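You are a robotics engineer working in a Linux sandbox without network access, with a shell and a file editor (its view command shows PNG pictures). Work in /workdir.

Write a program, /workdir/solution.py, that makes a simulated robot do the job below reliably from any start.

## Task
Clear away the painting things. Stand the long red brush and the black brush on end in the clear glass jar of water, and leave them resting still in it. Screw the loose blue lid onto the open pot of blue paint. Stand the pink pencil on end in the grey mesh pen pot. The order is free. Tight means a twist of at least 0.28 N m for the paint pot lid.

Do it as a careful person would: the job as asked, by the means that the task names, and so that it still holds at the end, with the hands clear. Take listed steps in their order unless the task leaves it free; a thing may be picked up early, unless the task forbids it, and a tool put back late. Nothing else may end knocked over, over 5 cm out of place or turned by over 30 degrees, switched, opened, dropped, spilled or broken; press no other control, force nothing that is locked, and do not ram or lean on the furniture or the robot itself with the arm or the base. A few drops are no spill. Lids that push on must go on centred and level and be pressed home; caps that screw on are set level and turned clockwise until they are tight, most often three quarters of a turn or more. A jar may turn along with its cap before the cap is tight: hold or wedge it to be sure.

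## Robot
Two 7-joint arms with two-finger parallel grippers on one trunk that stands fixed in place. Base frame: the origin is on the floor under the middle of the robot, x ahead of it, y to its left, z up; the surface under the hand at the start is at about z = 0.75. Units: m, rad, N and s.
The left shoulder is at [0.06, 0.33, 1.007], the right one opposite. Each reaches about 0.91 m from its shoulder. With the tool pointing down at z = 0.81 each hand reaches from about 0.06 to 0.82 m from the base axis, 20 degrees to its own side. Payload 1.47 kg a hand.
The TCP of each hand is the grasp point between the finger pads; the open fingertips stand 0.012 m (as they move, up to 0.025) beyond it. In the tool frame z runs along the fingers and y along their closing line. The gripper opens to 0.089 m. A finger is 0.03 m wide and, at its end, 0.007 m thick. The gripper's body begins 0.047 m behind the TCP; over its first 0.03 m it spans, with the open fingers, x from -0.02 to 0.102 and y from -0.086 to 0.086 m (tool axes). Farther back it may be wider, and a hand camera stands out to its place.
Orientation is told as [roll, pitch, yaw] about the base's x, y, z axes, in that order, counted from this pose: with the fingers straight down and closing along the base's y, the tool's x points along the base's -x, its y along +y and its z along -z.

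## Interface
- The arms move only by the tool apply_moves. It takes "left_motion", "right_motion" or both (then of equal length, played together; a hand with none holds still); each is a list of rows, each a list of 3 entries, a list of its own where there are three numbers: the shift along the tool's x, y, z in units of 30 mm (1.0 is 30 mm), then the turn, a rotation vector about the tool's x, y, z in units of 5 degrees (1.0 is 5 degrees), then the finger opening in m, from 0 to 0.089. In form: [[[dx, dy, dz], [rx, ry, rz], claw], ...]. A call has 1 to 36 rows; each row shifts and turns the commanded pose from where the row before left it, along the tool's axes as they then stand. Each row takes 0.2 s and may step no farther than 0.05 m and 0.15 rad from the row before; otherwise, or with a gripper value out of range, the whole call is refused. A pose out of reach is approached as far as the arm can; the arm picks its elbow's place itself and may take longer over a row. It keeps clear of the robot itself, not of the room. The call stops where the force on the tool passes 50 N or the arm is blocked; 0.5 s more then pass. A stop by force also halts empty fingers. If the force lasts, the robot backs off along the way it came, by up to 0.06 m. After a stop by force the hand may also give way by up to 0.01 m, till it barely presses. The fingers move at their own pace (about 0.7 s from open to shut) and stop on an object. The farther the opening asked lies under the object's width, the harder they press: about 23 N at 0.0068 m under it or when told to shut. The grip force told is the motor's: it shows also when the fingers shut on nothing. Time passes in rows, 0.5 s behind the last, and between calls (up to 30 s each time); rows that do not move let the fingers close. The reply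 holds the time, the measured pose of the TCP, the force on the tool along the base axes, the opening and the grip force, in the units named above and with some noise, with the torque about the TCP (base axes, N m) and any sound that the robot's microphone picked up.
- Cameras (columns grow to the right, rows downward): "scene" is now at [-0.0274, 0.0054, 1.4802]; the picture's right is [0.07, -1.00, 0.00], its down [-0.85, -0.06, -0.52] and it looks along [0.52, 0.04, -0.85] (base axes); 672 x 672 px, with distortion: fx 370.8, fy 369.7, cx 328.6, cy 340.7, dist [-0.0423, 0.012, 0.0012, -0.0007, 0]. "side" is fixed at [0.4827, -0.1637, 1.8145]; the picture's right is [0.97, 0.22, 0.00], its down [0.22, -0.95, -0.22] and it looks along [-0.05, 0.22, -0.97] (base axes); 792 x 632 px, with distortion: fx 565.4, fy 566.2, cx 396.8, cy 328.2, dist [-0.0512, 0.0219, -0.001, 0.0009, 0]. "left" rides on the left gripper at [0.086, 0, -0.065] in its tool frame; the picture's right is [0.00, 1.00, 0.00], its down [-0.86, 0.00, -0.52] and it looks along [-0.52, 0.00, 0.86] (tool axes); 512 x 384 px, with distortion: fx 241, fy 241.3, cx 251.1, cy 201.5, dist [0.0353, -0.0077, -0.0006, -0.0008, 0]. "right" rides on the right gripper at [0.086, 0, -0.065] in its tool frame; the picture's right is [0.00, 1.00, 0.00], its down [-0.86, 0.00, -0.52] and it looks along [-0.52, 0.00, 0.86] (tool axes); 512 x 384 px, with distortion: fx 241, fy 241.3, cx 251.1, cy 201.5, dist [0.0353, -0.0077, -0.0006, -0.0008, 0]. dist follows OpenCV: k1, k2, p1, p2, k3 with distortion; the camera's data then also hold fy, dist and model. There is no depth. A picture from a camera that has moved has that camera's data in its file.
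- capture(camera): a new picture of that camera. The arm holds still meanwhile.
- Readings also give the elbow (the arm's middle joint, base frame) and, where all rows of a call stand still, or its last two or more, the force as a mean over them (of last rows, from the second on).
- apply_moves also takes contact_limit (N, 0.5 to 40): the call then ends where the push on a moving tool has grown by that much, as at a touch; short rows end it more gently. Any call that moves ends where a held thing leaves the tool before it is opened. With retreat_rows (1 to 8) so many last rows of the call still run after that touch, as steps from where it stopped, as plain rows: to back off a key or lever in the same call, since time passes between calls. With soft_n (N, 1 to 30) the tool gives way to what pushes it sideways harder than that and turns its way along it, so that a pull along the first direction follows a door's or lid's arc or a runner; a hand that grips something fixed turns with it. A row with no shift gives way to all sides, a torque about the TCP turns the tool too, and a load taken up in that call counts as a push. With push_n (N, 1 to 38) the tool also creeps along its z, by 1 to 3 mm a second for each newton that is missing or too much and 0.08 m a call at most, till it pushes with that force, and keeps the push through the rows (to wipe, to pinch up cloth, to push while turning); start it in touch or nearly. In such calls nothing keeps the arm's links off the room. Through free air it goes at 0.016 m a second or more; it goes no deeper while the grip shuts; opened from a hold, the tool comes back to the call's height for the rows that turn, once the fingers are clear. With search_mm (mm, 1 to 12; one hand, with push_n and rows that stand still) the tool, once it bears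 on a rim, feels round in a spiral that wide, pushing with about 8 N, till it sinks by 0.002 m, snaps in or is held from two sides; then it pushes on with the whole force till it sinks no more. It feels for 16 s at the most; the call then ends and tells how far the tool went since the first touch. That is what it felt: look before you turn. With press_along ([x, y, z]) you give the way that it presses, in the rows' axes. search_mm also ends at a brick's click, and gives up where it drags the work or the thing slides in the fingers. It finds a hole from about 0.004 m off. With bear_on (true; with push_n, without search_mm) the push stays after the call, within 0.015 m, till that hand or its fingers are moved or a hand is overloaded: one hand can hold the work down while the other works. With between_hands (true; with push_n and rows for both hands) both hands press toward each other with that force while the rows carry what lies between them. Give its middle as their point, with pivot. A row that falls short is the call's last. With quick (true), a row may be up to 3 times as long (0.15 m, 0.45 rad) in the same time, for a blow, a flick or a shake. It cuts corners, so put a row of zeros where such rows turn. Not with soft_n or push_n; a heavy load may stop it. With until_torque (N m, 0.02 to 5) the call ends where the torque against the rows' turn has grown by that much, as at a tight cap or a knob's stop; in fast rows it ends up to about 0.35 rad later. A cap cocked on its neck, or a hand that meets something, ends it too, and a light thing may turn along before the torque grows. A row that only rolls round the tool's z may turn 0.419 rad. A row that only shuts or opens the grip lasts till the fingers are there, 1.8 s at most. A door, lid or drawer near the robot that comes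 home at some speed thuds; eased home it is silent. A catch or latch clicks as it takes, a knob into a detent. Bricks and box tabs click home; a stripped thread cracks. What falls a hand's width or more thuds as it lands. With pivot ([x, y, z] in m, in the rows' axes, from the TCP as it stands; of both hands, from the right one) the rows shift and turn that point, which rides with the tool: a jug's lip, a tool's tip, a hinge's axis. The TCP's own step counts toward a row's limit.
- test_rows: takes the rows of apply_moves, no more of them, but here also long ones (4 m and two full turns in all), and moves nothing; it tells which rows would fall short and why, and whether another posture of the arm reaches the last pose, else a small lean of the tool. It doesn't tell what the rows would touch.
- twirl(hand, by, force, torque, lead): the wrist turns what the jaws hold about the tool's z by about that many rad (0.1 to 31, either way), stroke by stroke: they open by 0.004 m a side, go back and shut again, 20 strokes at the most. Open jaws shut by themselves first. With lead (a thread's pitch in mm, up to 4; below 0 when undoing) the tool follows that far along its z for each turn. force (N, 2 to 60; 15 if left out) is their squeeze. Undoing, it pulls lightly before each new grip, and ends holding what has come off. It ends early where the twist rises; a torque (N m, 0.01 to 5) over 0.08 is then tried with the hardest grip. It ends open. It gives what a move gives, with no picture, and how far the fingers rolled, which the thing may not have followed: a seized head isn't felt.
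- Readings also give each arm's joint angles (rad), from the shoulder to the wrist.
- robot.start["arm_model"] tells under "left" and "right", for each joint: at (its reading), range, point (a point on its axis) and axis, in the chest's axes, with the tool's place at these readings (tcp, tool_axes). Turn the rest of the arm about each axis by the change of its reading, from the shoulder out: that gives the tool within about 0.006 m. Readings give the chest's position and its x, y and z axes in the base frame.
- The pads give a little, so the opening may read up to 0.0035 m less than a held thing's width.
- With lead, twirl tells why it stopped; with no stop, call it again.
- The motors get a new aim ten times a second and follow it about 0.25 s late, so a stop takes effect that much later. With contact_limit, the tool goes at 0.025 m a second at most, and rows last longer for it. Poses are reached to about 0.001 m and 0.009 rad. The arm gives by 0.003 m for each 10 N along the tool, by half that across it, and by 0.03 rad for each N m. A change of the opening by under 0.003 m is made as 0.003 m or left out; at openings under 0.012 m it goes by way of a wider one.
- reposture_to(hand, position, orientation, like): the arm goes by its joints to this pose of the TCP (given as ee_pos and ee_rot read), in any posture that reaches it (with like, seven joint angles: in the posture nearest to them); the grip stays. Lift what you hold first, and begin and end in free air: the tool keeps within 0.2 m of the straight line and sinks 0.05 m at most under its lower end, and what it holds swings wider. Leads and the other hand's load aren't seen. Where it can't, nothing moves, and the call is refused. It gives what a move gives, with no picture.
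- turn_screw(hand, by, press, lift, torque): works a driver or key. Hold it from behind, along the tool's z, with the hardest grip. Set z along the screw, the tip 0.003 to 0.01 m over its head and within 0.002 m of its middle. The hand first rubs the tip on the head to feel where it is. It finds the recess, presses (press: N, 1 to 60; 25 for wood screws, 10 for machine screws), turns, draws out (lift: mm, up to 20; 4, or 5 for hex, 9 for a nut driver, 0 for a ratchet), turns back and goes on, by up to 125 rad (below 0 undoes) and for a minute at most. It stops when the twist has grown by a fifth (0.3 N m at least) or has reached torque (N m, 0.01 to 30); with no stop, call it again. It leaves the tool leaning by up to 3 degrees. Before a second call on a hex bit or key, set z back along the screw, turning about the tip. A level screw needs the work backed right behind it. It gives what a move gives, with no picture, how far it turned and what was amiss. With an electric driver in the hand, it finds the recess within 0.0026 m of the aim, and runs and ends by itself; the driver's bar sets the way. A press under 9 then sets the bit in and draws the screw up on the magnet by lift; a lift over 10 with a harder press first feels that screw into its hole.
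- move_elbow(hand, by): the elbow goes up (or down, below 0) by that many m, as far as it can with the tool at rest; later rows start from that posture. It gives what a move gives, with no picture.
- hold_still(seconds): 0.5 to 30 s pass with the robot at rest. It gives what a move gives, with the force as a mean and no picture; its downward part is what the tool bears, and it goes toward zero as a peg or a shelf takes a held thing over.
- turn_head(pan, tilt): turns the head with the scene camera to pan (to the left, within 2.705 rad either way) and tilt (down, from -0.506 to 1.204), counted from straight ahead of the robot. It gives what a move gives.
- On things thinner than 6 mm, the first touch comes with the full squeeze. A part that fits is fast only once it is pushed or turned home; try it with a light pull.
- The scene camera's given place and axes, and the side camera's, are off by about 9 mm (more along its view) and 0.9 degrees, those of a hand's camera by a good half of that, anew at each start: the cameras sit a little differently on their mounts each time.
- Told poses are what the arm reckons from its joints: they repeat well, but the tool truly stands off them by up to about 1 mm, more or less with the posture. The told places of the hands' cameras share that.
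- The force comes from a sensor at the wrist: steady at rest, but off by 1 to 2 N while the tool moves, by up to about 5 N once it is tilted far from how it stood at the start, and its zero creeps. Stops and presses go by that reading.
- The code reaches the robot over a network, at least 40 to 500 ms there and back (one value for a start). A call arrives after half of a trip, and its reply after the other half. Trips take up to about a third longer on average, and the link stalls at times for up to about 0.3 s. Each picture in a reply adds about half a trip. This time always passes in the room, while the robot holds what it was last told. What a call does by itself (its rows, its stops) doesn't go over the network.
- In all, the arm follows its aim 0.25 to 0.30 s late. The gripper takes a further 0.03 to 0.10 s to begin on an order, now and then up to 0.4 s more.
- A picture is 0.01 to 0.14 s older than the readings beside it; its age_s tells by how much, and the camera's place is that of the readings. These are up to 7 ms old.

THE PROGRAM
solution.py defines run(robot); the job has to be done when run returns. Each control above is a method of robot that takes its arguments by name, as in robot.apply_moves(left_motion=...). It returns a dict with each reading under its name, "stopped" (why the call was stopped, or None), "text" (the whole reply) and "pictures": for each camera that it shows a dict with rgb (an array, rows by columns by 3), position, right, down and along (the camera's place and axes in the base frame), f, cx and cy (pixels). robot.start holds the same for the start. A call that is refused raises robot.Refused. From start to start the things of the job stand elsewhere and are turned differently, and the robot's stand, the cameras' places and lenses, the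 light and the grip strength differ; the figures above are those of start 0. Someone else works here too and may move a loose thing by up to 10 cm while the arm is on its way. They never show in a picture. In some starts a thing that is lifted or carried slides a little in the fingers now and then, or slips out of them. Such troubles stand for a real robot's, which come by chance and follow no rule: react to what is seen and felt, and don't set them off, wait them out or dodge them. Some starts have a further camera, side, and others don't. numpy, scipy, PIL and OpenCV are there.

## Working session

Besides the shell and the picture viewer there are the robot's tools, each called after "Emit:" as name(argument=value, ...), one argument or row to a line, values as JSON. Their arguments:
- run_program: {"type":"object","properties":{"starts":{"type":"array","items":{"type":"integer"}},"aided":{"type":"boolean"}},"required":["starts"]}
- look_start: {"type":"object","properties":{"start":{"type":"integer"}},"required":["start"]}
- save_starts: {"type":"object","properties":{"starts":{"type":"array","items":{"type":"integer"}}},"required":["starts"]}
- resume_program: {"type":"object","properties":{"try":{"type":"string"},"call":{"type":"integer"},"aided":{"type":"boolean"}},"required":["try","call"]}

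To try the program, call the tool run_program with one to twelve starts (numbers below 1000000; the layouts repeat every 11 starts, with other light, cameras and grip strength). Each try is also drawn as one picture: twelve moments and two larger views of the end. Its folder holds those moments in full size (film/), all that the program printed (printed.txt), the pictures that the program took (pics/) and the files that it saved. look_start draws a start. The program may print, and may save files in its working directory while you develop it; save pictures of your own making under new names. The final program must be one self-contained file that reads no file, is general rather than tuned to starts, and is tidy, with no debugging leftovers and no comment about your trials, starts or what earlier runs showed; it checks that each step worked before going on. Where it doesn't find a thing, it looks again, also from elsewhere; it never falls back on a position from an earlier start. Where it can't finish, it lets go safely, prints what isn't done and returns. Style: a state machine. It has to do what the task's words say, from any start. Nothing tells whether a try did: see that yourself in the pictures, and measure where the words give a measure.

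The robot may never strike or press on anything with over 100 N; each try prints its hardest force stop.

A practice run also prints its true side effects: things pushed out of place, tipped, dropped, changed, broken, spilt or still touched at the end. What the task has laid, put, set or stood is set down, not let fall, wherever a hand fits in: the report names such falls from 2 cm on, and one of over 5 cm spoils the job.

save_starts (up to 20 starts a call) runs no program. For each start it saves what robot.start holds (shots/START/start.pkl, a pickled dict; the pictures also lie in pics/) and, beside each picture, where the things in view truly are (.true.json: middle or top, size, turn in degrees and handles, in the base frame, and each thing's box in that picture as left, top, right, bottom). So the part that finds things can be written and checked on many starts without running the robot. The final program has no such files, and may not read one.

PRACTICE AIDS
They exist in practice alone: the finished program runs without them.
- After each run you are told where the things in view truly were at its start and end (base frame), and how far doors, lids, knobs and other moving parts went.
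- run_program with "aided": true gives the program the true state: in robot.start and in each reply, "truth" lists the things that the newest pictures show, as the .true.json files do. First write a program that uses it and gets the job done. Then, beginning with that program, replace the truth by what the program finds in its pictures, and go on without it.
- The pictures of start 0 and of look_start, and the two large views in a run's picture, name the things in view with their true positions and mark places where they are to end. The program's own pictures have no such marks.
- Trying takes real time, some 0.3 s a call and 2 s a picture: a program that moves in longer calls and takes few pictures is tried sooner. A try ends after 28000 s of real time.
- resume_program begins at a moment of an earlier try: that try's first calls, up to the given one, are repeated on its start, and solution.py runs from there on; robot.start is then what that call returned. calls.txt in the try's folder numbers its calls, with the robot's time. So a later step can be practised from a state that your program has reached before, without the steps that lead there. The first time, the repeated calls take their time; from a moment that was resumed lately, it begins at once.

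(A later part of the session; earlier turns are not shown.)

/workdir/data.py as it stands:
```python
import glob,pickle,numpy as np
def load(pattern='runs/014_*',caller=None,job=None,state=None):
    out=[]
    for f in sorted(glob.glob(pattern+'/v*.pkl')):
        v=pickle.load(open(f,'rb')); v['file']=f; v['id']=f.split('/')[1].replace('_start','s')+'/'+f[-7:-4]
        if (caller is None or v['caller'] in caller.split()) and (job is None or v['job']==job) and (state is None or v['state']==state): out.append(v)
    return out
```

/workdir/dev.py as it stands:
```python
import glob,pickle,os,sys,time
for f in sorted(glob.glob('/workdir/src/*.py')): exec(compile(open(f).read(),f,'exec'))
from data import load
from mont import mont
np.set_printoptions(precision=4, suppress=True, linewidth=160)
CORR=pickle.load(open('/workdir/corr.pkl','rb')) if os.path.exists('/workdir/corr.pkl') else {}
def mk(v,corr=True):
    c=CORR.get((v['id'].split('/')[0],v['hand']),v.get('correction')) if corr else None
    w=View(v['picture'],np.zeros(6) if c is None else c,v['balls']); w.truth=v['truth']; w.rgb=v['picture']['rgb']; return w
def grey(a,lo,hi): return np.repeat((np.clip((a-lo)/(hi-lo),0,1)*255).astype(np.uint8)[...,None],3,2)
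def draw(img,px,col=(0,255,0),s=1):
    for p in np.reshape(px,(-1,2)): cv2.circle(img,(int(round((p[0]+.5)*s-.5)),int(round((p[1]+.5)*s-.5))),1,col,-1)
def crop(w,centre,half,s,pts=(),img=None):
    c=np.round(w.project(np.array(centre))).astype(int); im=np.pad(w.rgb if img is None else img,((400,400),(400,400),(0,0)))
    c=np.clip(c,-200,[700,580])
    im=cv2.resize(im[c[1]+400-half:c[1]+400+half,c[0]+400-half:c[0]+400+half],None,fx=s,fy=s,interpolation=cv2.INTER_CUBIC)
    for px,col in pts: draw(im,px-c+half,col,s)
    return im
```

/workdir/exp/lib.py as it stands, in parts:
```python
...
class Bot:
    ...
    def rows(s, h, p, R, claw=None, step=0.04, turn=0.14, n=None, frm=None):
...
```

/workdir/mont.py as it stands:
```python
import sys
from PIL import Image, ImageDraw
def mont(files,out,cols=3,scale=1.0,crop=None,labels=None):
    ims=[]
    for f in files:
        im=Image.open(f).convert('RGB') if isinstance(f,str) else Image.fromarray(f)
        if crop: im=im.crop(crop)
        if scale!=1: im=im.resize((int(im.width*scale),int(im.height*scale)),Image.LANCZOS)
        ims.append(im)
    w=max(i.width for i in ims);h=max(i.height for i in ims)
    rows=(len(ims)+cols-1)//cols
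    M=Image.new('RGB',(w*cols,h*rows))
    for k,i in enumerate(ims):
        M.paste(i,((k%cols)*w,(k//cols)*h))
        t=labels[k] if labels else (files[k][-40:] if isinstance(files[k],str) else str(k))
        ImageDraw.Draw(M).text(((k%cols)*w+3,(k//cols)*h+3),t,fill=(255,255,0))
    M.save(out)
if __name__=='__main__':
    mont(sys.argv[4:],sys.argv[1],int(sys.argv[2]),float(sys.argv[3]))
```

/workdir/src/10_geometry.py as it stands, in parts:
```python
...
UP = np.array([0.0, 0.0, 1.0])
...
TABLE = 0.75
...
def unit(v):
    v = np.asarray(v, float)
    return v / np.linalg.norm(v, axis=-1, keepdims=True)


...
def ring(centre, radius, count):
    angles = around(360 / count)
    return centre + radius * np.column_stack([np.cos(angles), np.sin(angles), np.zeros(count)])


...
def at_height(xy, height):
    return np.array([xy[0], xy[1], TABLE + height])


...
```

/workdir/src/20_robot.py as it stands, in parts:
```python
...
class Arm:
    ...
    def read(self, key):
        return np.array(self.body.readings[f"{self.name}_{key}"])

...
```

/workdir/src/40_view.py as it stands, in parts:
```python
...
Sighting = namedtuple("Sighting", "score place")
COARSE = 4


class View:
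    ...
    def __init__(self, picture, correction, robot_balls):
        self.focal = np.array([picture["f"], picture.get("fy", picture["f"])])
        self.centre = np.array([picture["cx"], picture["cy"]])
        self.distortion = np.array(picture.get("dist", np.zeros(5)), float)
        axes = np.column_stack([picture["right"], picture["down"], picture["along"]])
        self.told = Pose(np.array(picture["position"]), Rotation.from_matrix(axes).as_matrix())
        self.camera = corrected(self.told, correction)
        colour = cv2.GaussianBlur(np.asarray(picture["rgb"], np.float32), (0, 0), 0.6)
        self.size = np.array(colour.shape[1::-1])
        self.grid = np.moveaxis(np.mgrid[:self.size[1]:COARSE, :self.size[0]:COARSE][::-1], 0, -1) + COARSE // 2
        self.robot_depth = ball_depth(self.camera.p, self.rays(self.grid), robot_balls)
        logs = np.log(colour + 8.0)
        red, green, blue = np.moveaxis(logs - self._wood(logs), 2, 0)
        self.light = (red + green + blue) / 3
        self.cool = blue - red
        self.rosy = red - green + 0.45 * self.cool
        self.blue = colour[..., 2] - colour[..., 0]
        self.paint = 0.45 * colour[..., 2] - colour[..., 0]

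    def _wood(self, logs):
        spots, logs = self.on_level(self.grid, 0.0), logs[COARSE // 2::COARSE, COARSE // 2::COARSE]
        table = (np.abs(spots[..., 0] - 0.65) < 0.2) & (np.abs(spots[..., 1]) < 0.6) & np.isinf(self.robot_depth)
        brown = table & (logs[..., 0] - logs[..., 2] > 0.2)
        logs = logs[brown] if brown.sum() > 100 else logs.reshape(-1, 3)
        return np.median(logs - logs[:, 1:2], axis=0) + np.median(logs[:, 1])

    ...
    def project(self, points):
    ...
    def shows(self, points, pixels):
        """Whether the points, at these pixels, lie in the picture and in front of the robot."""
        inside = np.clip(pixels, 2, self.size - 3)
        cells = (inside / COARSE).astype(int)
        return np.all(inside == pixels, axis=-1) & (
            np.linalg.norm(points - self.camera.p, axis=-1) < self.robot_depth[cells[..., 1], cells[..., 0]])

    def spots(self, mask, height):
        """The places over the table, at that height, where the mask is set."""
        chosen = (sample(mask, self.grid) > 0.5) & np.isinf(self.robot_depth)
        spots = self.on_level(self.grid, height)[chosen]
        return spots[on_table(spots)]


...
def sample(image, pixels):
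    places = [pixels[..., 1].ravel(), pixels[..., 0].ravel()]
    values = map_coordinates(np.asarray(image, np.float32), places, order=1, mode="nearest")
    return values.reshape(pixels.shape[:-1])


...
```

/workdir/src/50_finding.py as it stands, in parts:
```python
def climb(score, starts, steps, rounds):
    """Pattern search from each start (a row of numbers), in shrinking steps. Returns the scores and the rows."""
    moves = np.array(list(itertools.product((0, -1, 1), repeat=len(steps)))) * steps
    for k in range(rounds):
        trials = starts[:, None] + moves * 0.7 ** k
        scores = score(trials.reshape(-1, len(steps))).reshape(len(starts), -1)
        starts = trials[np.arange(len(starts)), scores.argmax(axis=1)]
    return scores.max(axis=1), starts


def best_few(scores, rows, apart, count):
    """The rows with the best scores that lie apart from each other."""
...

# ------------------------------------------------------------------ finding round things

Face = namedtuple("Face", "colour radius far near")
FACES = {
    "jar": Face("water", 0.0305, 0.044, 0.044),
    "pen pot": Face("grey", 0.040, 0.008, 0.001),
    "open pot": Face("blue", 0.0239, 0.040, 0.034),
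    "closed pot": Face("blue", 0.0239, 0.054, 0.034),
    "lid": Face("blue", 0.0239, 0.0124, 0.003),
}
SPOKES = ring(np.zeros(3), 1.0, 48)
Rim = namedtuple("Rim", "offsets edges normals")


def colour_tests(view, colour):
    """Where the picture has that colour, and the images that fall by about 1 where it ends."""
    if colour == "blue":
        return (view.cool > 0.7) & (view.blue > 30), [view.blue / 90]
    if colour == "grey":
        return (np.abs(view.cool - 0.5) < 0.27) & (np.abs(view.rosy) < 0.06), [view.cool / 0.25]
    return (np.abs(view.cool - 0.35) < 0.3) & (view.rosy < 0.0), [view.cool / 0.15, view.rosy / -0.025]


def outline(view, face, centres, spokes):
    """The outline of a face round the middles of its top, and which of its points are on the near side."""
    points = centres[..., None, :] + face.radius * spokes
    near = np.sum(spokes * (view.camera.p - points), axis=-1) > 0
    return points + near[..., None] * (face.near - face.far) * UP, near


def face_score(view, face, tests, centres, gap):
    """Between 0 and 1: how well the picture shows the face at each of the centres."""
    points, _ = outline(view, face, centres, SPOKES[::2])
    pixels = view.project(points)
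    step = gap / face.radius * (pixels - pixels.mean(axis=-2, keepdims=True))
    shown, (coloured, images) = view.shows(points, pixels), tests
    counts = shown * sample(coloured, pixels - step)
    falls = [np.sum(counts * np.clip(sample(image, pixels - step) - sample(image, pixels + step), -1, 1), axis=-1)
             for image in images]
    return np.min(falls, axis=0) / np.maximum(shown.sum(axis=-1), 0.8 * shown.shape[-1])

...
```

```bash
cd /workdir; python3 - <<'E'
p='src/50_finding.py'; s=open(p).read()
s=s[:s.index('# ------------------------------------------------------------------ finding round things')]+'''# ------------------------------------------------------------------ finding round things

Face = namedtuple("Face", "colour radius far near")
FACES = {
    "jar": Face("water", 0.0300, 0.046, 0.044),
    "pen pot": Face("grey", 0.0412, 0.011, 0.005),
    "open pot": Face("paint", 0.0239, 0.040, None),
    "closed pot": Face("paint", 0.0239, 0.054, None),
    "lid": Face("paint", 0.0239, 0.0124, 0.003),
}
SPOKES = ring(np.zeros(3), 1.0, 48)
Rim = namedtuple("Rim", "offsets edges normals")


def outline(view, face, centres, spokes):
    """The outline of a face round the middles of its top, and which of its points are edges to go by."""
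    points = centres[..., None, :] + face.radius * spokes
    near = np.sum(spokes * (view.camera.p - points), axis=-1) > 0
    if face.near is None:
        return points, ~near
    return points + near[..., None] * (face.near - face.far) * UP, np.ones_like(near)


def face_contrast(view, face, centres, gap):
    """How well the face stands out at each of the centres, measured a gap inside and outside of its outline."""
    points, _ = outline(view, face, centres, SPOKES[::2])
    pixels = view.project(points)
    step = gap / face.radius * (pixels - pixels.mean(axis=-2, keepdims=True))
    coloured, image = view.tints[face.colour]
    falls = np.tanh(sample(image, pixels - step) - sample(image, pixels + step))
    return np.mean(view.shows(points, pixels) * sample(coloured, pixels - step) * falls, axis=-1)


def find_edges(image, pixels, normals, reach):
    """Where the image falls most steeply along each normal, and by how much."""
    steps = np.arange(-reach - 2.5, reach + 2.6, 0.5)
    profile = sample(image, pixels[:, None] + steps[:, None] * normals[:, None])
    falls, steps = profile[:, :-2] - profile[:, 2:], steps[1:-1]
    peaks = falls[:, 4:-4].argmax(axis=1) + 4
    window = np.abs(np.arange(len(steps)) - peaks[:, None]) <= 4
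    weights = np.maximum(falls - 0.3 * falls[np.arange(len(falls)), peaks][:, None], 1e-9) * window
    return pixels + normals * (weights @ steps / weights.sum(axis=1))[:, None], np.sum(falls * window, axis=1) / 2


def rim_misses(view, rim, centre):
    return np.sum((view.project(centre + rim.offsets) - rim.edges) * rim.normals, axis=1)


def fit_face(view, face, centre, in_hand=False):
    """Fits the face's outline to the picture's edges; the height of a blue face follows from its size.

    Returns the share of the outline that fits, the middle of the face's top and the edges that fit."""
    coloured, image = view.tints[face.colour]
    free = np.eye(3)[:3 if face.colour == "paint" else 2]
    for reach in (5, 3, 2):
        points, wanted = outline(view, face, centre, SPOKES)
        pixels = view.project(points)
        normals = unit(view.project(points + 0.001 * np.cross(UP, SPOKES)) - pixels)[:, ::-1] * (-1, 1)
        edges, falls = find_edges(image, pixels, normals, reach)
        shown = wanted & (view.shows(points, pixels) | in_hand)
        good = shown & (falls > (0.15 if in_hand else 0.4)) & (sample(coloured, edges - 3 * normals) > 0.5)
        rim = Rim((points - centre)[good], edges[good], normals[good])
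        if good.sum() < 10:
            return 0.0, centre, rim
        fit = least_squares(lambda by: rim_misses(view, rim, centre + by @ free), np.zeros(len(free)),
                            x_scale=0.001, loss="cauchy", f_scale=0.5)
        centre = centre + fit.x @ free
    fitting = np.abs(fit.fun) < (0.7 if face.colour == "paint" else 1.2)
    return fitting.sum() / max(shown.sum(), 0.85 * wanted.sum()), centre, Rim(*(part[fitting] for part in rim))


def face_sightings(view, face, near=None, within=math.inf):
    """Whatever looks like the face in the picture, by the middle of its top."""
    spots = view.spots(cv2.blur(view.tints[face.colour][0], (15, 15)), face.far)
    if near is not None:
        spots = spots[np.linalg.norm(spots[:, :2] - near, axis=1) < within]
    if not len(spots):
        return []
    spots = best_few(face_contrast(view, face, spots, 0.006), spots, 0.02, 4)
    contrasts, spots = climb(lambda trials: face_contrast(view, face, trials, 0.003), spots, (0.003, 0.003, 0), 5)
    return [Sighting(*fit_face(view, face, spot)[:2]) for spot in spots[contrasts > 0.15]]
'''
s=s.replace("    moves = np.array(list(itertools.product((0, -1, 1), repeat=len(steps)))) * steps\n","    moves = np.array(list(itertools.product(*[(0, -step, step) if step else (0,) for step in steps])))\n")
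open(p,'w').write(s)
p='src/40_view.py'; s=open(p).read()
s=s.replace("""        self.blue = colour[..., 2] - colour[..., 0]
        self.paint = 0.45 * colour[..., 2] - colour[..., 0]
""","""        self.tints = {name: (mask.astype(np.float32), image) for name, (mask, image) in self._tints(colour).items()}

    def _tints(self, colour):
        \"\"\"Where the picture has each round thing's colour, and an image that falls by about 1 where that ends.\"\"\"
        cool, rosy = cv2.GaussianBlur(self.cool, (0, 0), 0.8), cv2.GaussianBlur(self.rosy, (0, 0), 1.0)
        return {
            "paint": (cool > 0.72, (0.45 * colour[..., 2] - colour[..., 0]) / 80),
            "grey": ((np.abs(cool - 0.5) < 0.25) & (np.abs(rosy) < 0.05), cool / 0.3),
            "water": ((np.abs(cool - 0.35) < 0.3) & (rosy < -0.015), (cool - 10 * rosy - 0.2 * self.light) / 0.4),
        }
""")
s=s.replace("""    places = [pixels[..., 1].ravel(), pixels[..., 0].ravel()]
    values = map_coordinates(np.asarray(image, np.float32), places, order=1, mode="nearest")
""","""    values = map_coordinates(image, [pixels[..., 1].ravel(), pixels[..., 0].ravel()], order=1, mode="nearest")
""")
open(p,'w').write(s)
E
cat > v/t_round.py <<'E'
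import sys; sys.path.insert(0,'/workdir')
from dev import *
from collections import defaultdict
V=load(sys.argv[1]); rows=[]
t0=time.time()
def tr(v,name):
    T=v['truth']; on='lid' in T and T['lid']['centre'][2]>.79 and T['lid']['centre'][2]<.8035
    if name=='closed pot': return T['lid'] if on else None
    if name=='open pot': return T.get('pot') if ('lid' not in T and int(v['id'][-3:])<17) or ('lid' in T and not .79<T['lid']['centre'][2]<.81) else None
    if name=='lid': return T['lid'] if 'lid' in T and T['lid']['centre'][2]<.76 else None
    return T.get(name)
names=sys.argv[3].split(',')
for v in V[::int(sys.argv[2])]:
    w=mk(v)
    for name in names:
        f=FACES[name]; S=sorted(face_sightings(w,f),key=lambda s:-s.score); T=tr(v,name); vis=0
        if T:
            P=ring(at_height(T['centre'],f.far),f.radius,24); vis=w.shows(P,w.project(P)).mean()
        good=lambda s:T and np.linalg.norm(s.place[:2]-T['centre'][:2])<.012
        hit=[s for s in S if good(s)]; miss=[s for s in S if not good(s) and abs(s.place[2]-TABLE-f.far)<.007]
        rows.append((name,v['id'],v['caller'],vis,hit[0].score if hit else 0,np.linalg.norm(hit[0].place[:2]-T['centre'][:2])*1e3 if hit else -1,miss[0].score if miss else 0,miss[0].place if miss else np.zeros(3),np.linalg.norm(w.camera.p-T['centre']) if T else 0,(hit[0].place[2]-TABLE-f.far)*1e3 if hit else 0))
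print('time per find',(time.time()-t0)/len(rows))
for name in names:
    R=[r for r in rows if r[0]==name]
    for callers in ('look_down','look_across _insert check _line_up','calibrate reach_for seat tighten _pick _check_lid'):
        Q=[r for r in R if r[2] in callers.split() and r[3]>.9]
        if Q and any(r[4]>.5 for r in Q): print(name,callers[:12],len(Q),'score',np.round(np.percentile([r[4] for r in Q],[0,3,10,50,90]),2),'err',np.round(np.percentile([r[5] for r in Q if r[4]>.5],[50,90,98,100]),1),'dz',np.round(np.percentile([r[9] for r in Q if r[4]>.5],[0,5,50,95,100]),1))
    print(' worst true',[(r[1],r[2],round(r[4],2),round(r[8],2)) for r in sorted([r for r in R if r[3]>.9 and r[8]<.5],key=lambda r:r[4])[:6]])
    print(' worst err',[(r[1],r[2],round(r[4],2),round(r[5],1),round(r[3],1)) for r in sorted([r for r in R if r[4]>.5],key=lambda r:-r[5])[:4]])
    print(' best false',[(r[1],r[2],round(r[6],2),np.round(r[7],2)) for r in sorted(R,key=lambda r:-r[6])[:6]])
E
python3 v/t_round.py 'runs/01[24]_*' 1 'jar,pen pot,lid,open pot,closed pot' | sed 's/np.float64//g; s/array//g'
```

```text
time per find 0.031059799278731894
jar look_down 85 score [0.   0.   0.56 0.85 0.98] err [1.4 2.7 3.  6. ] dz [0. 0. 0. 0. 0.]
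jar look_across  93 score [0.56 0.6  0.6  0.75 0.92] err [1.7 3.4 6.2 6.6] dz [0. 0. 0. 0. 0.]
jar calibrate re 65 score [0.58 0.6  0.62 0.88 0.99] err [1.4 3.9 4.8 6.4] dz [0. 0. 0. 0. 0.]
 worst true [('014s12/055', 'look_down', 0, (0.36)), ('014s12/060', 'look_down', 0, (0.36)), ('014s12/068', 'look_down', 0, (0.36)), ('014s14/060', 'look_down', 0, (0.37)), ('014s14/065', 'look_down', 0, (0.37)), ('014s12/056', 'look_down', (0.48), (0.36))]
 worst err [('014s16/037', 'look_across', (0.88), (6.6), (1.0)), ('014s15/017', 'seat', (0.98), (6.4), (1.0)), ('014s16/039', '_insert', (0.65), (6.3), (1.0)), ('014s14/007', 'calibrate', (0.64), (6.2), (0.7))]
 best false [('014s20/015', 'look_down', (0.54), ([0.62, 0.02, 0.8 ])), ('014s20/012', 'look_down', (0.49), ([0.62, 0.07, 0.8 ])), ('012s2/015', 'look_down', (0.48), ([ 0.66, -0.11,  0.8 ])), ('014s17/039', 'check', (0.48), ([0.83, 0.13, 0.8 ])), ('014s17/040', 'check', (0.48), ([0.83, 0.13, 0.8 ])), ('014s20/029', 'reach_for', (0.48), ([ 0.61, -0.02,  0.8 ]))]
pen pot look_down 78 score [0.71 0.74 0.77 0.92 0.96] err [1.2 2.5 4.4 5.2] dz [-0. -0.  0.  0.  0.]
pen pot look_across  70 score [0.69 0.73 0.75 0.83 0.92] err [1.6 3.7 4.5 4.7] dz [0. 0. 0. 0. 0.]
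pen pot calibrate re 41 score [0.46 0.46 0.56 0.71 0.85] err [1.3 5.7 6.7 7.3] dz [0. 0. 0. 0. 0.]
 worst true [('012s7/025', 'tighten', (0.46), (0.36)), ('014s15/020', 'tighten', (0.46), (0.45)), ('014s15/022', '_check_lid', (0.46), (0.42)), ('012s7/026', '_check_lid', (0.48), (0.34)), ('014s16/018', '_is_seated', (0.5), (0.21)), ('014s12/031', 'reach_for', (0.56), (0.34))]
 worst err [('014s12/032', '_pick', (0.69), (7.3), (1.0)), ('014s12/064', '_pick', (0.67), (6.4), (1.0)), ('014s19/031', 'look_across', (0.69), (6.2), (0.7)), ('014s19/033', 'check', (0.69), (6.1), (0.7))]
 best false [('014s19/027', 'check', (0.69), ([ 0.87, -0.56,  0.76])), ('014s19/028', 'check', (0.69), ([ 0.87, -0.56,  0.76])), ('014s19/025', 'look_across', (0.67), ([ 0.87, -0.56,  0.76])), ('014s21/039', '_insert', (0.51), ([ 0.77, -0.4 ,  0.76])), ('014s18/023', 'reach_for', (0.5), ([ 0.89, -0.04,  0.76])), ('014s11/024', '_check_lid', (0.44), ([ 0.7 , -0.4 ,  0.76]))]
lid look_down 59 score [0.96 0.98 0.98 1.   1.  ] err [1.3 2.2 4.  4.4] dz [-4.4 -3.5 -1.1  2.2  3.3]
lid calibrate re 132 score [0.9  0.94 0.96 1.   1.  ] err [0.8 1.6 3.2 3.8] dz [-2.5 -1.9 -0.6  1.1  2. ]
 worst true [('014s15/010', 'calibrate', (0.9), (0.23)), ('014s17/010', 'calibrate', (0.92), (0.24)), ('014s17/011', 'calibrate', (0.92), (0.24)), ('012s2/004', 'calibrate', (0.94), (0.23)), ('014s11/004', 'calibrate', (0.94), (0.22)), ('014s12/010', 'calibrate', (0.94), (0.23))]
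 worst err [('014s15/012', 'look_down', (0.98), (4.4), (1.0)), ('014s16/014', 'look_down', (1.0), (4.1), (1.0)), ('014s16/008', 'calibrate', (0.94), (3.8), (1.0)), ('014s16/007', 'calibrate', (1.0), (3.8), (1.0))]
 best false [('012s7/008', 'calibrate', (0.66), ([0.37, 0.02, 0.76])), ('014s19/016', 'reach_for', (0.56), ([0.37, 0.08, 0.76])), ('012s2/017', 'seat', (0.54), ([ 0.54, -0.07,  0.76])), ('014s17/016', 'reach_for', (0.54), ([ 0.52, -0.04,  0.77])), ('014s21/017', 'seat', (0.54), ([0.63, 0.12, 0.76])), ('014s14/019', 'seat', (0.52), ([ 0.42, -0.01,  0.76]))]
open pot look_down 43 score [0.   0.   0.46 1.   1.  ] err [1.3 2.6 3.2 3.6] dz [-10.8  -8.1  -0.6   3.6   4.6]
open pot calibrate re 57 score [0.   0.   0.48 0.84 1.  ] err [1.2 6.2 6.8 7.6] dz [-12.1 -10.3   0.4  67.1  68. ]
 worst true [('012s7/007', 'calibrate', 0, (0.28)), ('014s12/007', 'calibrate', 0, (0.27)), ('014s12/011', 'calibrate', 0, (0.26)), ('014s15/011', 'calibrate', 0, (0.26)), ('014s15/014', 'look_down', 0, (0.4)), ('014s21/000', 'look_down', 0, (0.38))]
 worst err [('014s14/007', 'calibrate', (0.62), (7.6), (1.0)), ('014s21/017', 'seat', (0.84), (6.8), (1.0)), ('014s12/019', 'seat', (0.87), (6.4), (1.0)), ('014s14/008', 'calibrate', (0.58), (6.3), (1.0))]
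 best false [('014s14/043', 'look_across', (1.0), ([ 0.42, -0.02,  0.8 ])), ('014s14/044', '_insert', (1.0), ([ 0.42, -0.02,  0.8 ])), ('014s14/045', 'check', (1.0), ([ 0.42, -0.02,  0.8 ])), ('014s14/046', 'check', (1.0), ([ 0.42, -0.02,  0.8 ])), ('014s15/031', 'look_across', (1.0), ([0.69, 0.06, 0.79])), ('014s15/032', '_insert', (1.0), ([0.69, 0.06, 0.79]))]
closed pot look_down 37 score [1. 1. 1. 1. 1.] err [ 2.5  6.8  9.5 10.1] dz [-6.9 -5.6 -2.4 -0.3  2.7]
closed pot look_across  64 score [0. 0. 0. 1. 1.] err [ 2.4 10.5 11.  11.2] dz [-9.1 -8.5 -4.2 -0.1  0.5]
closed pot calibrate re 59 score [0.   0.   0.61 1.   1.  ] err [1.9 5.9 7.9 9. ] dz [-4.6 -3.1 -0.1  1.8  3.8]
 worst true [('012s7/025', 'tighten', 0, (0.23)), ('014s11/046', 'look_across', 0, (0.48)), ('014s11/048', 'check', 0, (0.48)), ('014s11/049', 'check', 0, (0.48)), ('014s14/044', '_insert', 0, (0.46)), ('014s14/045', 'check', 0, (0.46))]
 worst err [('014s14/057', 'look_down', (0.61), (11.4), (0.8)), ('014s18/045', 'check', (1.0), (11.2), (1.0)), ('014s14/035', 'look_down', (0.61), (11.0), (0.8)), ('014s18/042', 'look_across', (1.0), (11.0), (1.0))]
 best false [('014s14/049', 'look_across', (1.0), ([ 0.43, -0.01,  0.8 ])), ('014s14/050', '_insert', (1.0), ([ 0.43, -0.01,  0.8 ])), ('014s15/025', 'look_down', (1.0), ([0.68, 0.02, 0.8 ])), ('014s19/012', 'look_down', (1.0), ([0.4, 0.1, 0.8])), ('014s19/036', '_pick', (0.92), ([0.38, 0.07, 0.8 ])), ('014s20/012', 'look_down', (0.56), ([0.48, 0.07, 0.8 ]))]
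```

```bash
cd /workdir; cat > v/m2.py <<'E'
import sys; sys.path.insert(0,'/workdir')
from dev import *
ims=[]
for item in sys.argv[1:]:
    id_,name=item.split(':'); a,b=id_.split('/'); v=pickle.load(open('runs/%s/v%s.pkl'%(a.replace('s','_start'),b),'rb')); v['id']=id_; w=mk(v)
    f=FACES[name]; T=v['truth'][{'open pot':'pot','closed pot':'lid'}.get(name,name)]['centre']; c=at_height(T,f.far)
    sc,c2,rim=fit_face(w,f,c); P,_=outline(w,f,c,SPOKES); print(item,sc,(c2-c)*1e3,face_contrast(w,f,c,.003),[(round(s.score,2),s.place) for s in face_sightings(w,f)])
    h=36
    ims+=[crop(w,c,h,4),crop(w,c,h,4,[(w.project(P),(0,255,0)),(rim.edges,(255,0,0))],np.dstack([grey(w.tints[f.colour][1],-1.5,1.5)[...,0]]*2+[(w.tints[f.colour][0]*200).astype(np.uint8)]))]
mont(ims,'v/a.png',6)
E
python3 v/m2.py '014s12/055:jar' '014s14/060:jar' '014s20/015:jar' '012s7/007:open pot' '014s12/007:open pot' '014s15/014:open pot' '014s21/000:open pot' '014s14/007:open pot' '014s21/017:open pot' '014s12/019:open pot' '012s7/025:closed pot' '014s18/045:closed pot' | sed 's/np.float64//g; s/array//g'
```

```text
014s12/055:jar 0.5833333333333334 [-1.5259  0.8021  0.    ] 0.53062105 [(0.0, ([ 0.6501, -0.3031,  0.796 ]))]
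014s14/060:jar 0.6666666666666666 [-0.5997 -0.6367  0.    ] 0.6368572 []
014s20/015:jar 0.8823529411764707 [-2.1104 -0.0812  0.    ] 0.5925665 [((0.54), ([0.6202, 0.0154, 0.796 ])), ((0.88), ([0.6289, 0.0509, 0.796 ])), ((0.21), ([0.6247, 0.0322, 0.796 ])), (0.0, ([ 0.6274, -0.4041,  0.796 ]))]
012s7/007:open pot 0.0 [0.8449 4.7984 3.3491] 0.46670255 [((1.0), ([0.4487, 0.1501, 0.7625])), ((0.46), ([0.3779, 0.0581, 0.7954])), (0.0, ([0.4476, 0.1488, 0.79  ]))]
014s12/007:open pot 0.9615384615384616 [ 0.111   1.2196 -0.3575] 0.6792199 [((1.0), ([0.5   , 0.1507, 0.7628])), ((0.58), ([0.6598, 0.0695, 0.7604])), (0.0, ([0.6546, 0.0804, 0.79  ])), ((1.0), ([0.4999, 0.1506, 0.7626]))]
014s15/014:open pot 0.8461538461538461 [  7.3059  10.0537 -24.1164] 0.6837303 [((1.0), ([0.5488, 0.0989, 0.7645])), ((0.85), ([0.6873, 0.041 , 0.7659])), ((0.85), ([0.6883, 0.0422, 0.763 ])), ((0.85), ([0.688 , 0.042 , 0.7636]))]
014s21/000:open pot 0.8518518518518519 [  8.508   13.4211 -36.923 ] 0.66701484 [((1.0), ([0.4995, 0.199 , 0.7649])), ((0.85), ([0.6475, 0.1435, 0.753 ])), ((0.46), ([0.9632, 0.1662, 0.7102])), ((0.81), ([0.6473, 0.1431, 0.7539]))]
014s14/007:open pot 0.5769230769230769 [ -1.2569  -7.6676 -12.2285] 0.23523997 [((1.0), ([0.5014, 0.1489, 0.7626])), ((0.62), ([ 0.4338, -0.0165,  0.7779])), (0.0, ([0.5029, 0.1481, 0.79  ]))]
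014s21/017:open pot 0.7142857142857143 [-0.0091 -1.2731 -0.5949] 0.443709 [((0.71), ([0.639 , 0.1287, 0.7894])), ((0.84), ([0.6336, 0.126 , 0.8551])), (0.0, ([0.596 , 0.1151, 0.79  ])), ((0.79), ([0.6328, 0.126 , 0.8548]))]
014s12/019:open pot 0.6206896551724138 [-0.606  -0.0119 -0.0329] 0.5936542 [((0.62), ([0.6414, 0.085 , 0.79  ])), ((0.84), ([0.637 , 0.0831, 0.858 ])), (0.0, ([0.5983, 0.0735, 0.79  ])), ((0.87), ([0.636 , 0.0827, 0.8572]))]
012s7/025:closed pot 0.0 [0. 0. 0.] 0.043935508 [(0.0, ([0.3534, 0.0407, 0.804 ]))]
014s18/045:closed pot 1.0 [-10.7918   2.8614  -8.9738] 0.506349 [((1.0), ([0.3642, 0.0429, 0.795 ])), ((1.0), ([0.3633, 0.0433, 0.7944])), (0.0, ([0.4227, 0.0194, 0.804 ]))]
```

View /workdir/v/a.png

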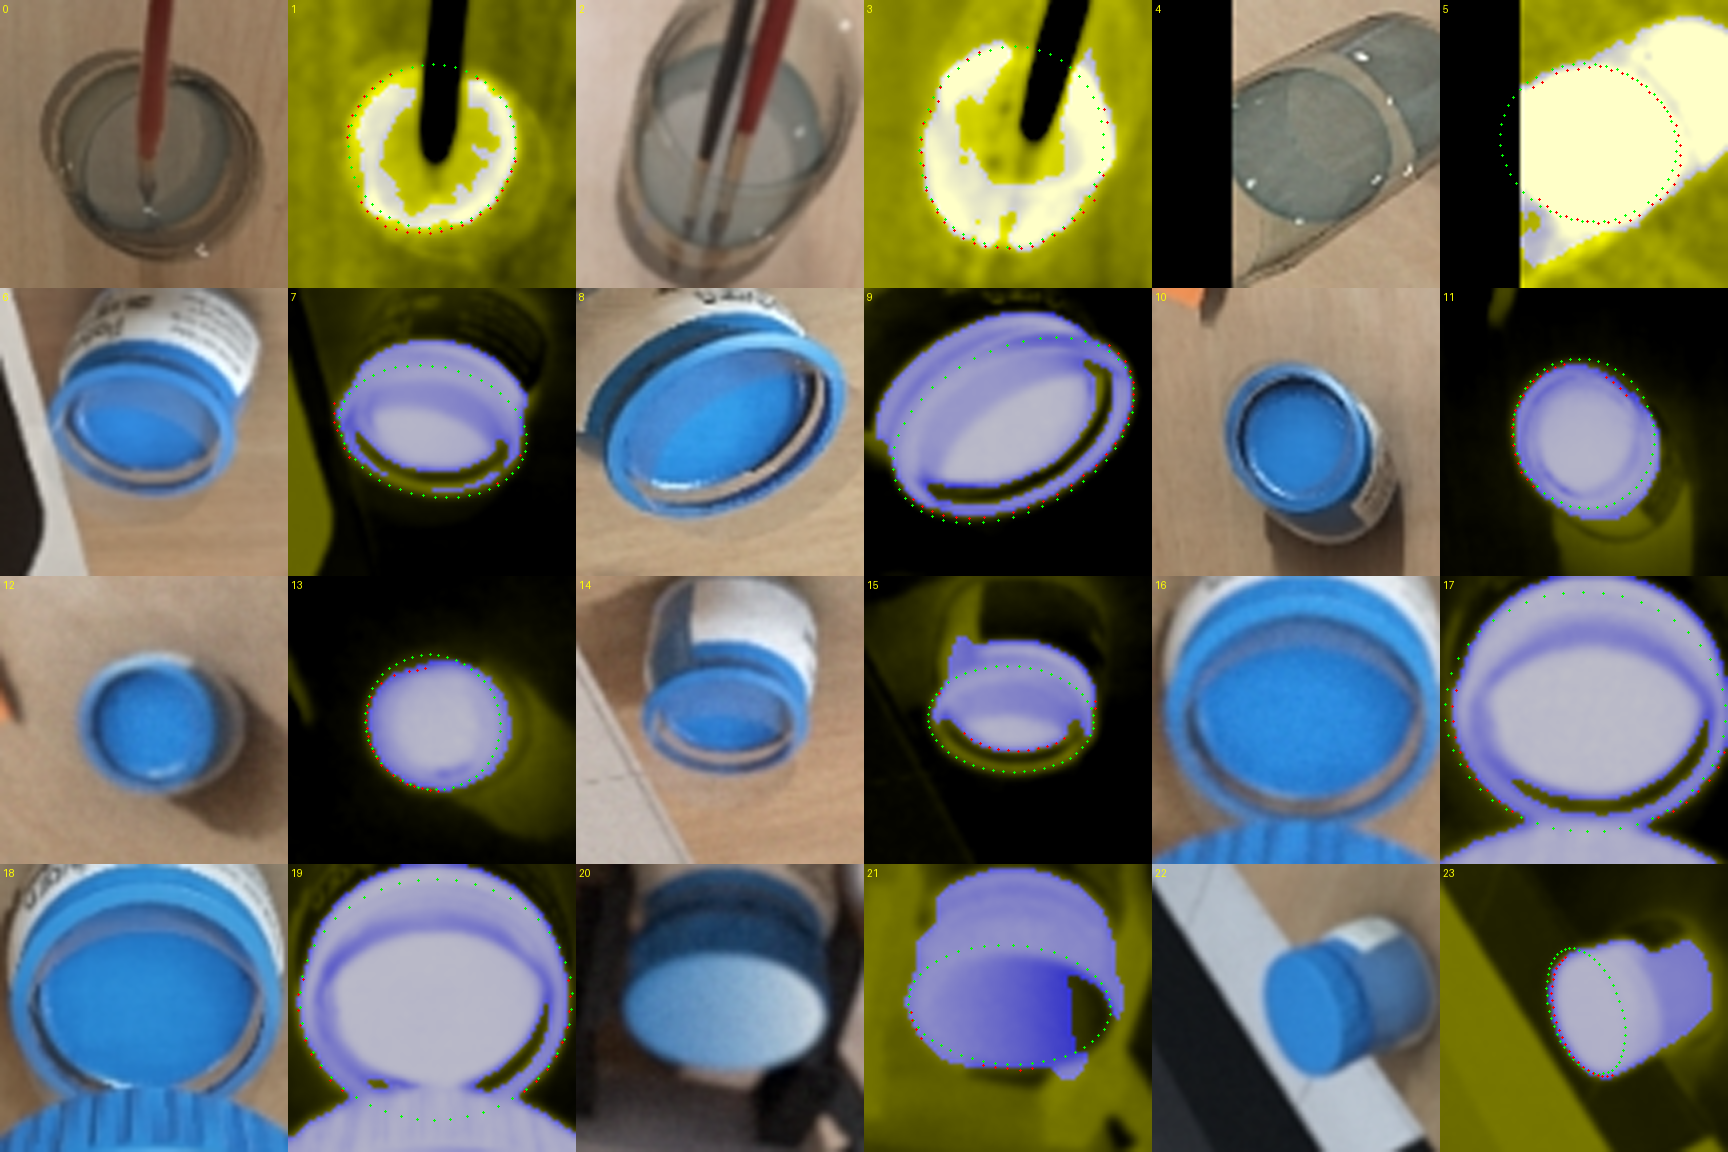

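```bash
cd /workdir; python3 - <<'E'
p='src/40_view.py'; s=open(p).read()
a=s.index("        self.tints = {name"); b=s.index("    def _wood(")
s=s[:a]+'''        cool, rosy = cv2.GaussianBlur(self.cool, (0, 0), 0.8), cv2.GaussianBlur(self.rosy, (0, 0), 1.0)
        blueness = (colour[..., 2] - colour[..., 0]) / 100
        self.shaded_paint = (0.45 * colour[..., 2] - colour[..., 0]) / 60
        self.tints = {
            "paint": Tint((cool > 0.72) | (blueness > 0.45), blueness),
            "grey": Tint((np.abs(cool - 0.5) < 0.25) & (np.abs(rosy) < 0.05), cool / 0.3),
            "water": Tint((np.abs(cool - 0.35) < 0.3) & (rosy < -0.008), (cool - 10 * rosy - 0.2 * self.light) / 0.4),
        }

'''+s[b:]
s=s.replace('COARSE = 4\n','Tint = namedtuple("Tint", "mask image")\nCOARSE = 4\n')
s=s.replace('''order=1, mode="nearest")''','''float, order=1, mode="nearest")''')
s=s.replace("chosen = (sample(mask, self.grid) > 0.5) & np.isinf(self.robot_depth)","chosen = sample(mask, self.grid).astype(bool) & np.isinf(self.robot_depth)")
open(p,'w').write(s)
p='src/50_finding.py'; s=open(p).read()
s=s.replace('''    """Where the image falls most steeply along each normal, and by how much."""''','''    """The outermost steep fall of the image along each normal: where it is and how deep."""''')
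s=s.replace('''    peaks = falls[:, 4:-4].argmax(axis=1) + 4
''','''    inner = falls[:, 4:-4]
    steep = (inner >= 0.5 * inner.max(axis=1, keepdims=True)) & (inner >= falls[:, 3:-5])
    peaks = len(steps) - 5 - steep[:, ::-1].argmax(axis=1)
''')
s=s.replace('''    """The outline of a face round the middles of its top, and which of its points are edges to go by."""''','''    """The outline of a face round the middles of its top, and which of its points are on the near side."""''')
s=s.replace('''    if face.near is None:
        return points, ~near
    return points + near[..., None] * (face.near - face.far) * UP, np.ones_like(near)
''','''    return points + near[..., None] * ((face.near or face.far) - face.far) * UP, near
''')
a=s.index("def fit_face("); b=s.index("def face_sightings")
s=s[:a]+'''def fit_face(view, face, centre, free=np.eye(3)[:2], in_hand=False):
    """Fits the face's outline to the picture's edges by moving it in the free directions.

    Returns the share of the outline that fits, the middle of the face's top and the edges that fit."""
    coloured, image = view.tints[face.colour]
    for reach in (5, 3, 2):
        points, near = outline(view, face, centre, SPOKES)
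        pixels = view.project(points)
        normals = unit(view.project(points + 0.001 * np.cross(UP, SPOKES)) - pixels)[:, ::-1] * (-1, 1)
        edges, falls = find_edges(image, pixels, normals, reach)
        if face.colour == "paint":
            edges[near], falls[near] = find_edges(view.shaded_paint, pixels[near], normals[near], reach)
        wanted = ~near | (face.near is not None)
        shown = wanted & (view.shows(points, pixels) | in_hand)
        good = shown & (falls > (0.2 if in_hand else 0.4)) & (sample(coloured, edges - 2.5 * normals) > 0.3)
        rim = Rim((points - centre)[good], edges[good], normals[good])
        if good.sum() < 10:
            return 0.0, centre, rim
        fit = least_squares(lambda by: rim_misses(view, rim, centre + by @ free), np.zeros(len(free)),
                            x_scale=0.001, loss="cauchy", f_scale=0.5)
        centre = centre + fit.x @ free
    fitting = np.abs(fit.fun) < (0.8 if face.colour == "paint" else 1.2)
    return fitting.sum() / max(shown.sum(), 0.85 * wanted.sum()), centre, Rim(*(part[fitting] for part in rim))


def evenness(view, centre):
    """About 1 on the lid's plain top, much less on the open pot, whose clear neck breaks the blue."""
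    blue = sample(view.tints["paint"].image, view.project(centre + np.linspace(0.013, 0.0205, 8)[:, None, None] * SPOKES))
    return np.percentile(blue.min(axis=0) / np.maximum(blue.max(axis=0), 0.05), 40)


'''+s[b:]
s=s.replace("view.spots(cv2.blur(view.tints[face.colour][0], (15, 15)), face.far)","view.spots(cv2.blur(view.tints[face.colour].mask.astype(np.float32), (15, 15)) > 0.2, face.far)")
open(p,'w').write(s)
E
cat > v/m3.py <<'E'
import sys; sys.path.insert(0,'/workdir')
from dev import *
from collections import defaultdict
src=open('v/t_round.py').read(); exec(src[src.index('def tr('):src.index('names=')])
V=load('runs/01[24]_*'); D=defaultdict(list); G=defaultdict(list)
for v in V:
    w=mk(v)
    for name in ('lid','open pot','closed pot'):
        T=tr(v,name); f=FACES[name]
        if not T: continue
        c=at_height(T['centre'],f.far); P=ring(c,f.radius,24)
        if w.shows(P,w.project(P)).mean()<.9: continue
        s,c2,rim=fit_face(w,f,c); s3,c3,rim3=fit_face(w,f,c2,np.eye(3)); d=np.linalg.norm(w.camera.p-c); el=np.degrees(np.arcsin((w.camera.p-c)[2]/d))
        D[name,'far' if d>.3 else 'near','steep' if el>45 else 'flat'].append((s,np.linalg.norm(c2-c)*1e3,evenness(w,c2),s3,(c3-c)[2]*1e3))
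        if s>.7 and el>35: G[name].append((w,c,rim))
for k in sorted(D):
    print(k,len(D[k]))
    for nm,col in zip(('score','err','even','score3','dz'),np.array(D[k]).T): print('    %6s'%nm,np.round(np.percentile(col,[0,3,10,50,90,97,100]),2))
for name,g in G.items():
    r=least_squares(lambda x:np.concatenate([rim_misses(w,Rim(rim.offsets*[1+x[0]/.024,1+x[0]/.024,1],*rim[1:]),c+x[1]*UP) for w,c,rim in g]),[0,0],x_scale=.001,loss='cauchy'); print(name,r.x*1e3)
E
python3 v/m3.py
```

```text
('closed pot', 'far', 'flat') 48
     score [0.92 0.92 0.99 1.   1.   1.   1.  ]
       err [0.4  0.46 0.67 1.46 3.58 4.05 5.75]
      even [0.68 0.68 0.69 0.83 0.88 0.94 0.95]
    score3 [0.92 0.96 0.99 1.   1.   1.   1.  ]
        dz [-12.83 -11.79 -11.3   -5.81  -2.71   2.74   2.97]
('closed pot', 'far', 'steep') 37
     score [1. 1. 1. 1. 1. 1. 1.]
       err [0.17 0.45 0.49 1.33 2.9  3.65 7.  ]
      even [0.89 0.89 0.91 0.94 0.95 0.96 0.97]
    score3 [1. 1. 1. 1. 1. 1. 1.]
        dz [-5.61 -5.26 -4.24 -2.4   0.3   0.56  0.59]
('closed pot', 'near', 'flat') 47
     score [0.67 0.71 0.99 1.   1.   1.   1.  ]
       err [0.43 0.57 0.83 1.72 4.35 5.8  6.24]
      even [0.7  0.81 0.89 0.95 0.97 0.97 0.98]
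    score3 [0.72 0.76 1.   1.   1.   1.   1.  ]
        dz [-5.12 -5.01 -2.72 -0.67  0.94  1.85  2.82]
('closed pot', 'near', 'steep') 30
     score [0.93 0.96 1.   1.   1.   1.   1.  ]
       err [0.51 0.51 0.72 1.61 2.34 2.45 2.79]
      even [0.74 0.81 0.89 0.98 0.98 0.98 0.98]
    score3 [0.93 0.99 1.   1.   1.   1.   1.  ]
        dz [-3.65 -2.83 -2.61 -0.24  0.72  0.77  0.84]
('lid', 'far', 'steep') 83
     score [0.96 0.98 1.   1.   1.   1.   1.  ]
       err [0.07 0.12 0.49 1.01 1.92 2.89 4.77]
      even [0.81 0.85 0.88 0.92 0.94 0.95 0.95]
    score3 [0.96 0.98 1.   1.   1.   1.   1.  ]
        dz [-3.56 -3.26 -2.4  -1.39  0.07  1.2   2.46]
('lid', 'near', 'steep') 108
     score [0.88 0.92 0.94 1.   1.   1.   1.  ]
       err [0.09 0.16 0.33 0.71 1.17 3.17 3.83]
      even [0.95 0.96 0.96 0.98 0.99 0.99 0.99]
    score3 [0.92 0.94 0.96 1.   1.   1.   1.  ]
        dz [-2.35 -2.1  -1.67 -0.69  0.27  0.85  1.67]
('open pot', 'far', 'flat') 2
     score [0.   0.03 0.1  0.5  0.9  0.97 1.  ]
       err [0.   0.04 0.12 0.61 1.1  1.18 1.22]
      even [0.1  0.1  0.1  0.12 0.14 0.15 0.15]
    score3 [0.   0.03 0.1  0.5  0.9  0.97 1.  ]
        dz [0.   0.01 0.03 0.16 0.29 0.31 0.32]
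('open pot', 'far', 'steep') 55
     score [0.48 0.98 1.   1.   1.   1.   1.  ]
       err [0.17 0.36 0.52 1.15 2.2  3.28 3.67]
      even [0.33 0.41 0.44 0.54 0.65 0.69 0.69]
    score3 [0.46 0.96 1.   1.   1.   1.   1.  ]
        dz [0.5  0.83 3.76 5.14 8.16 9.14 9.8 ]
('open pot', 'near', 'flat') 8
     score [0.69 0.71 0.75 0.96 1.   1.   1.  ]
       err [0.44 0.5  0.65 1.54 2.45 2.46 2.47]
      even [0.01 0.02 0.04 0.21 0.32 0.32 0.33]
    score3 [0.69 0.71 0.75 0.96 1.   1.   1.  ]
        dz [-0.54 -0.44 -0.22  1.28  2.17  2.41  2.52]
('open pot', 'near', 'steep') 35
     score [0.55 0.61 0.62 0.93 1.   1.   1.  ]
       err [0.19 0.21 0.4  0.8  1.5  1.64 2.37]
      even [-0.04 -0.02  0.03  0.24  0.36  0.4   0.47]
    score3 [0.55 0.61 0.62 1.   1.   1.   1.  ]
        dz [-2.27 -1.87 -0.84 -0.07  0.85  1.11  1.32]
lid [-0.1083  0.2244]
open pot [ 0.3549 -0.4295]
closed pot [-0.2719  0.6936]
```

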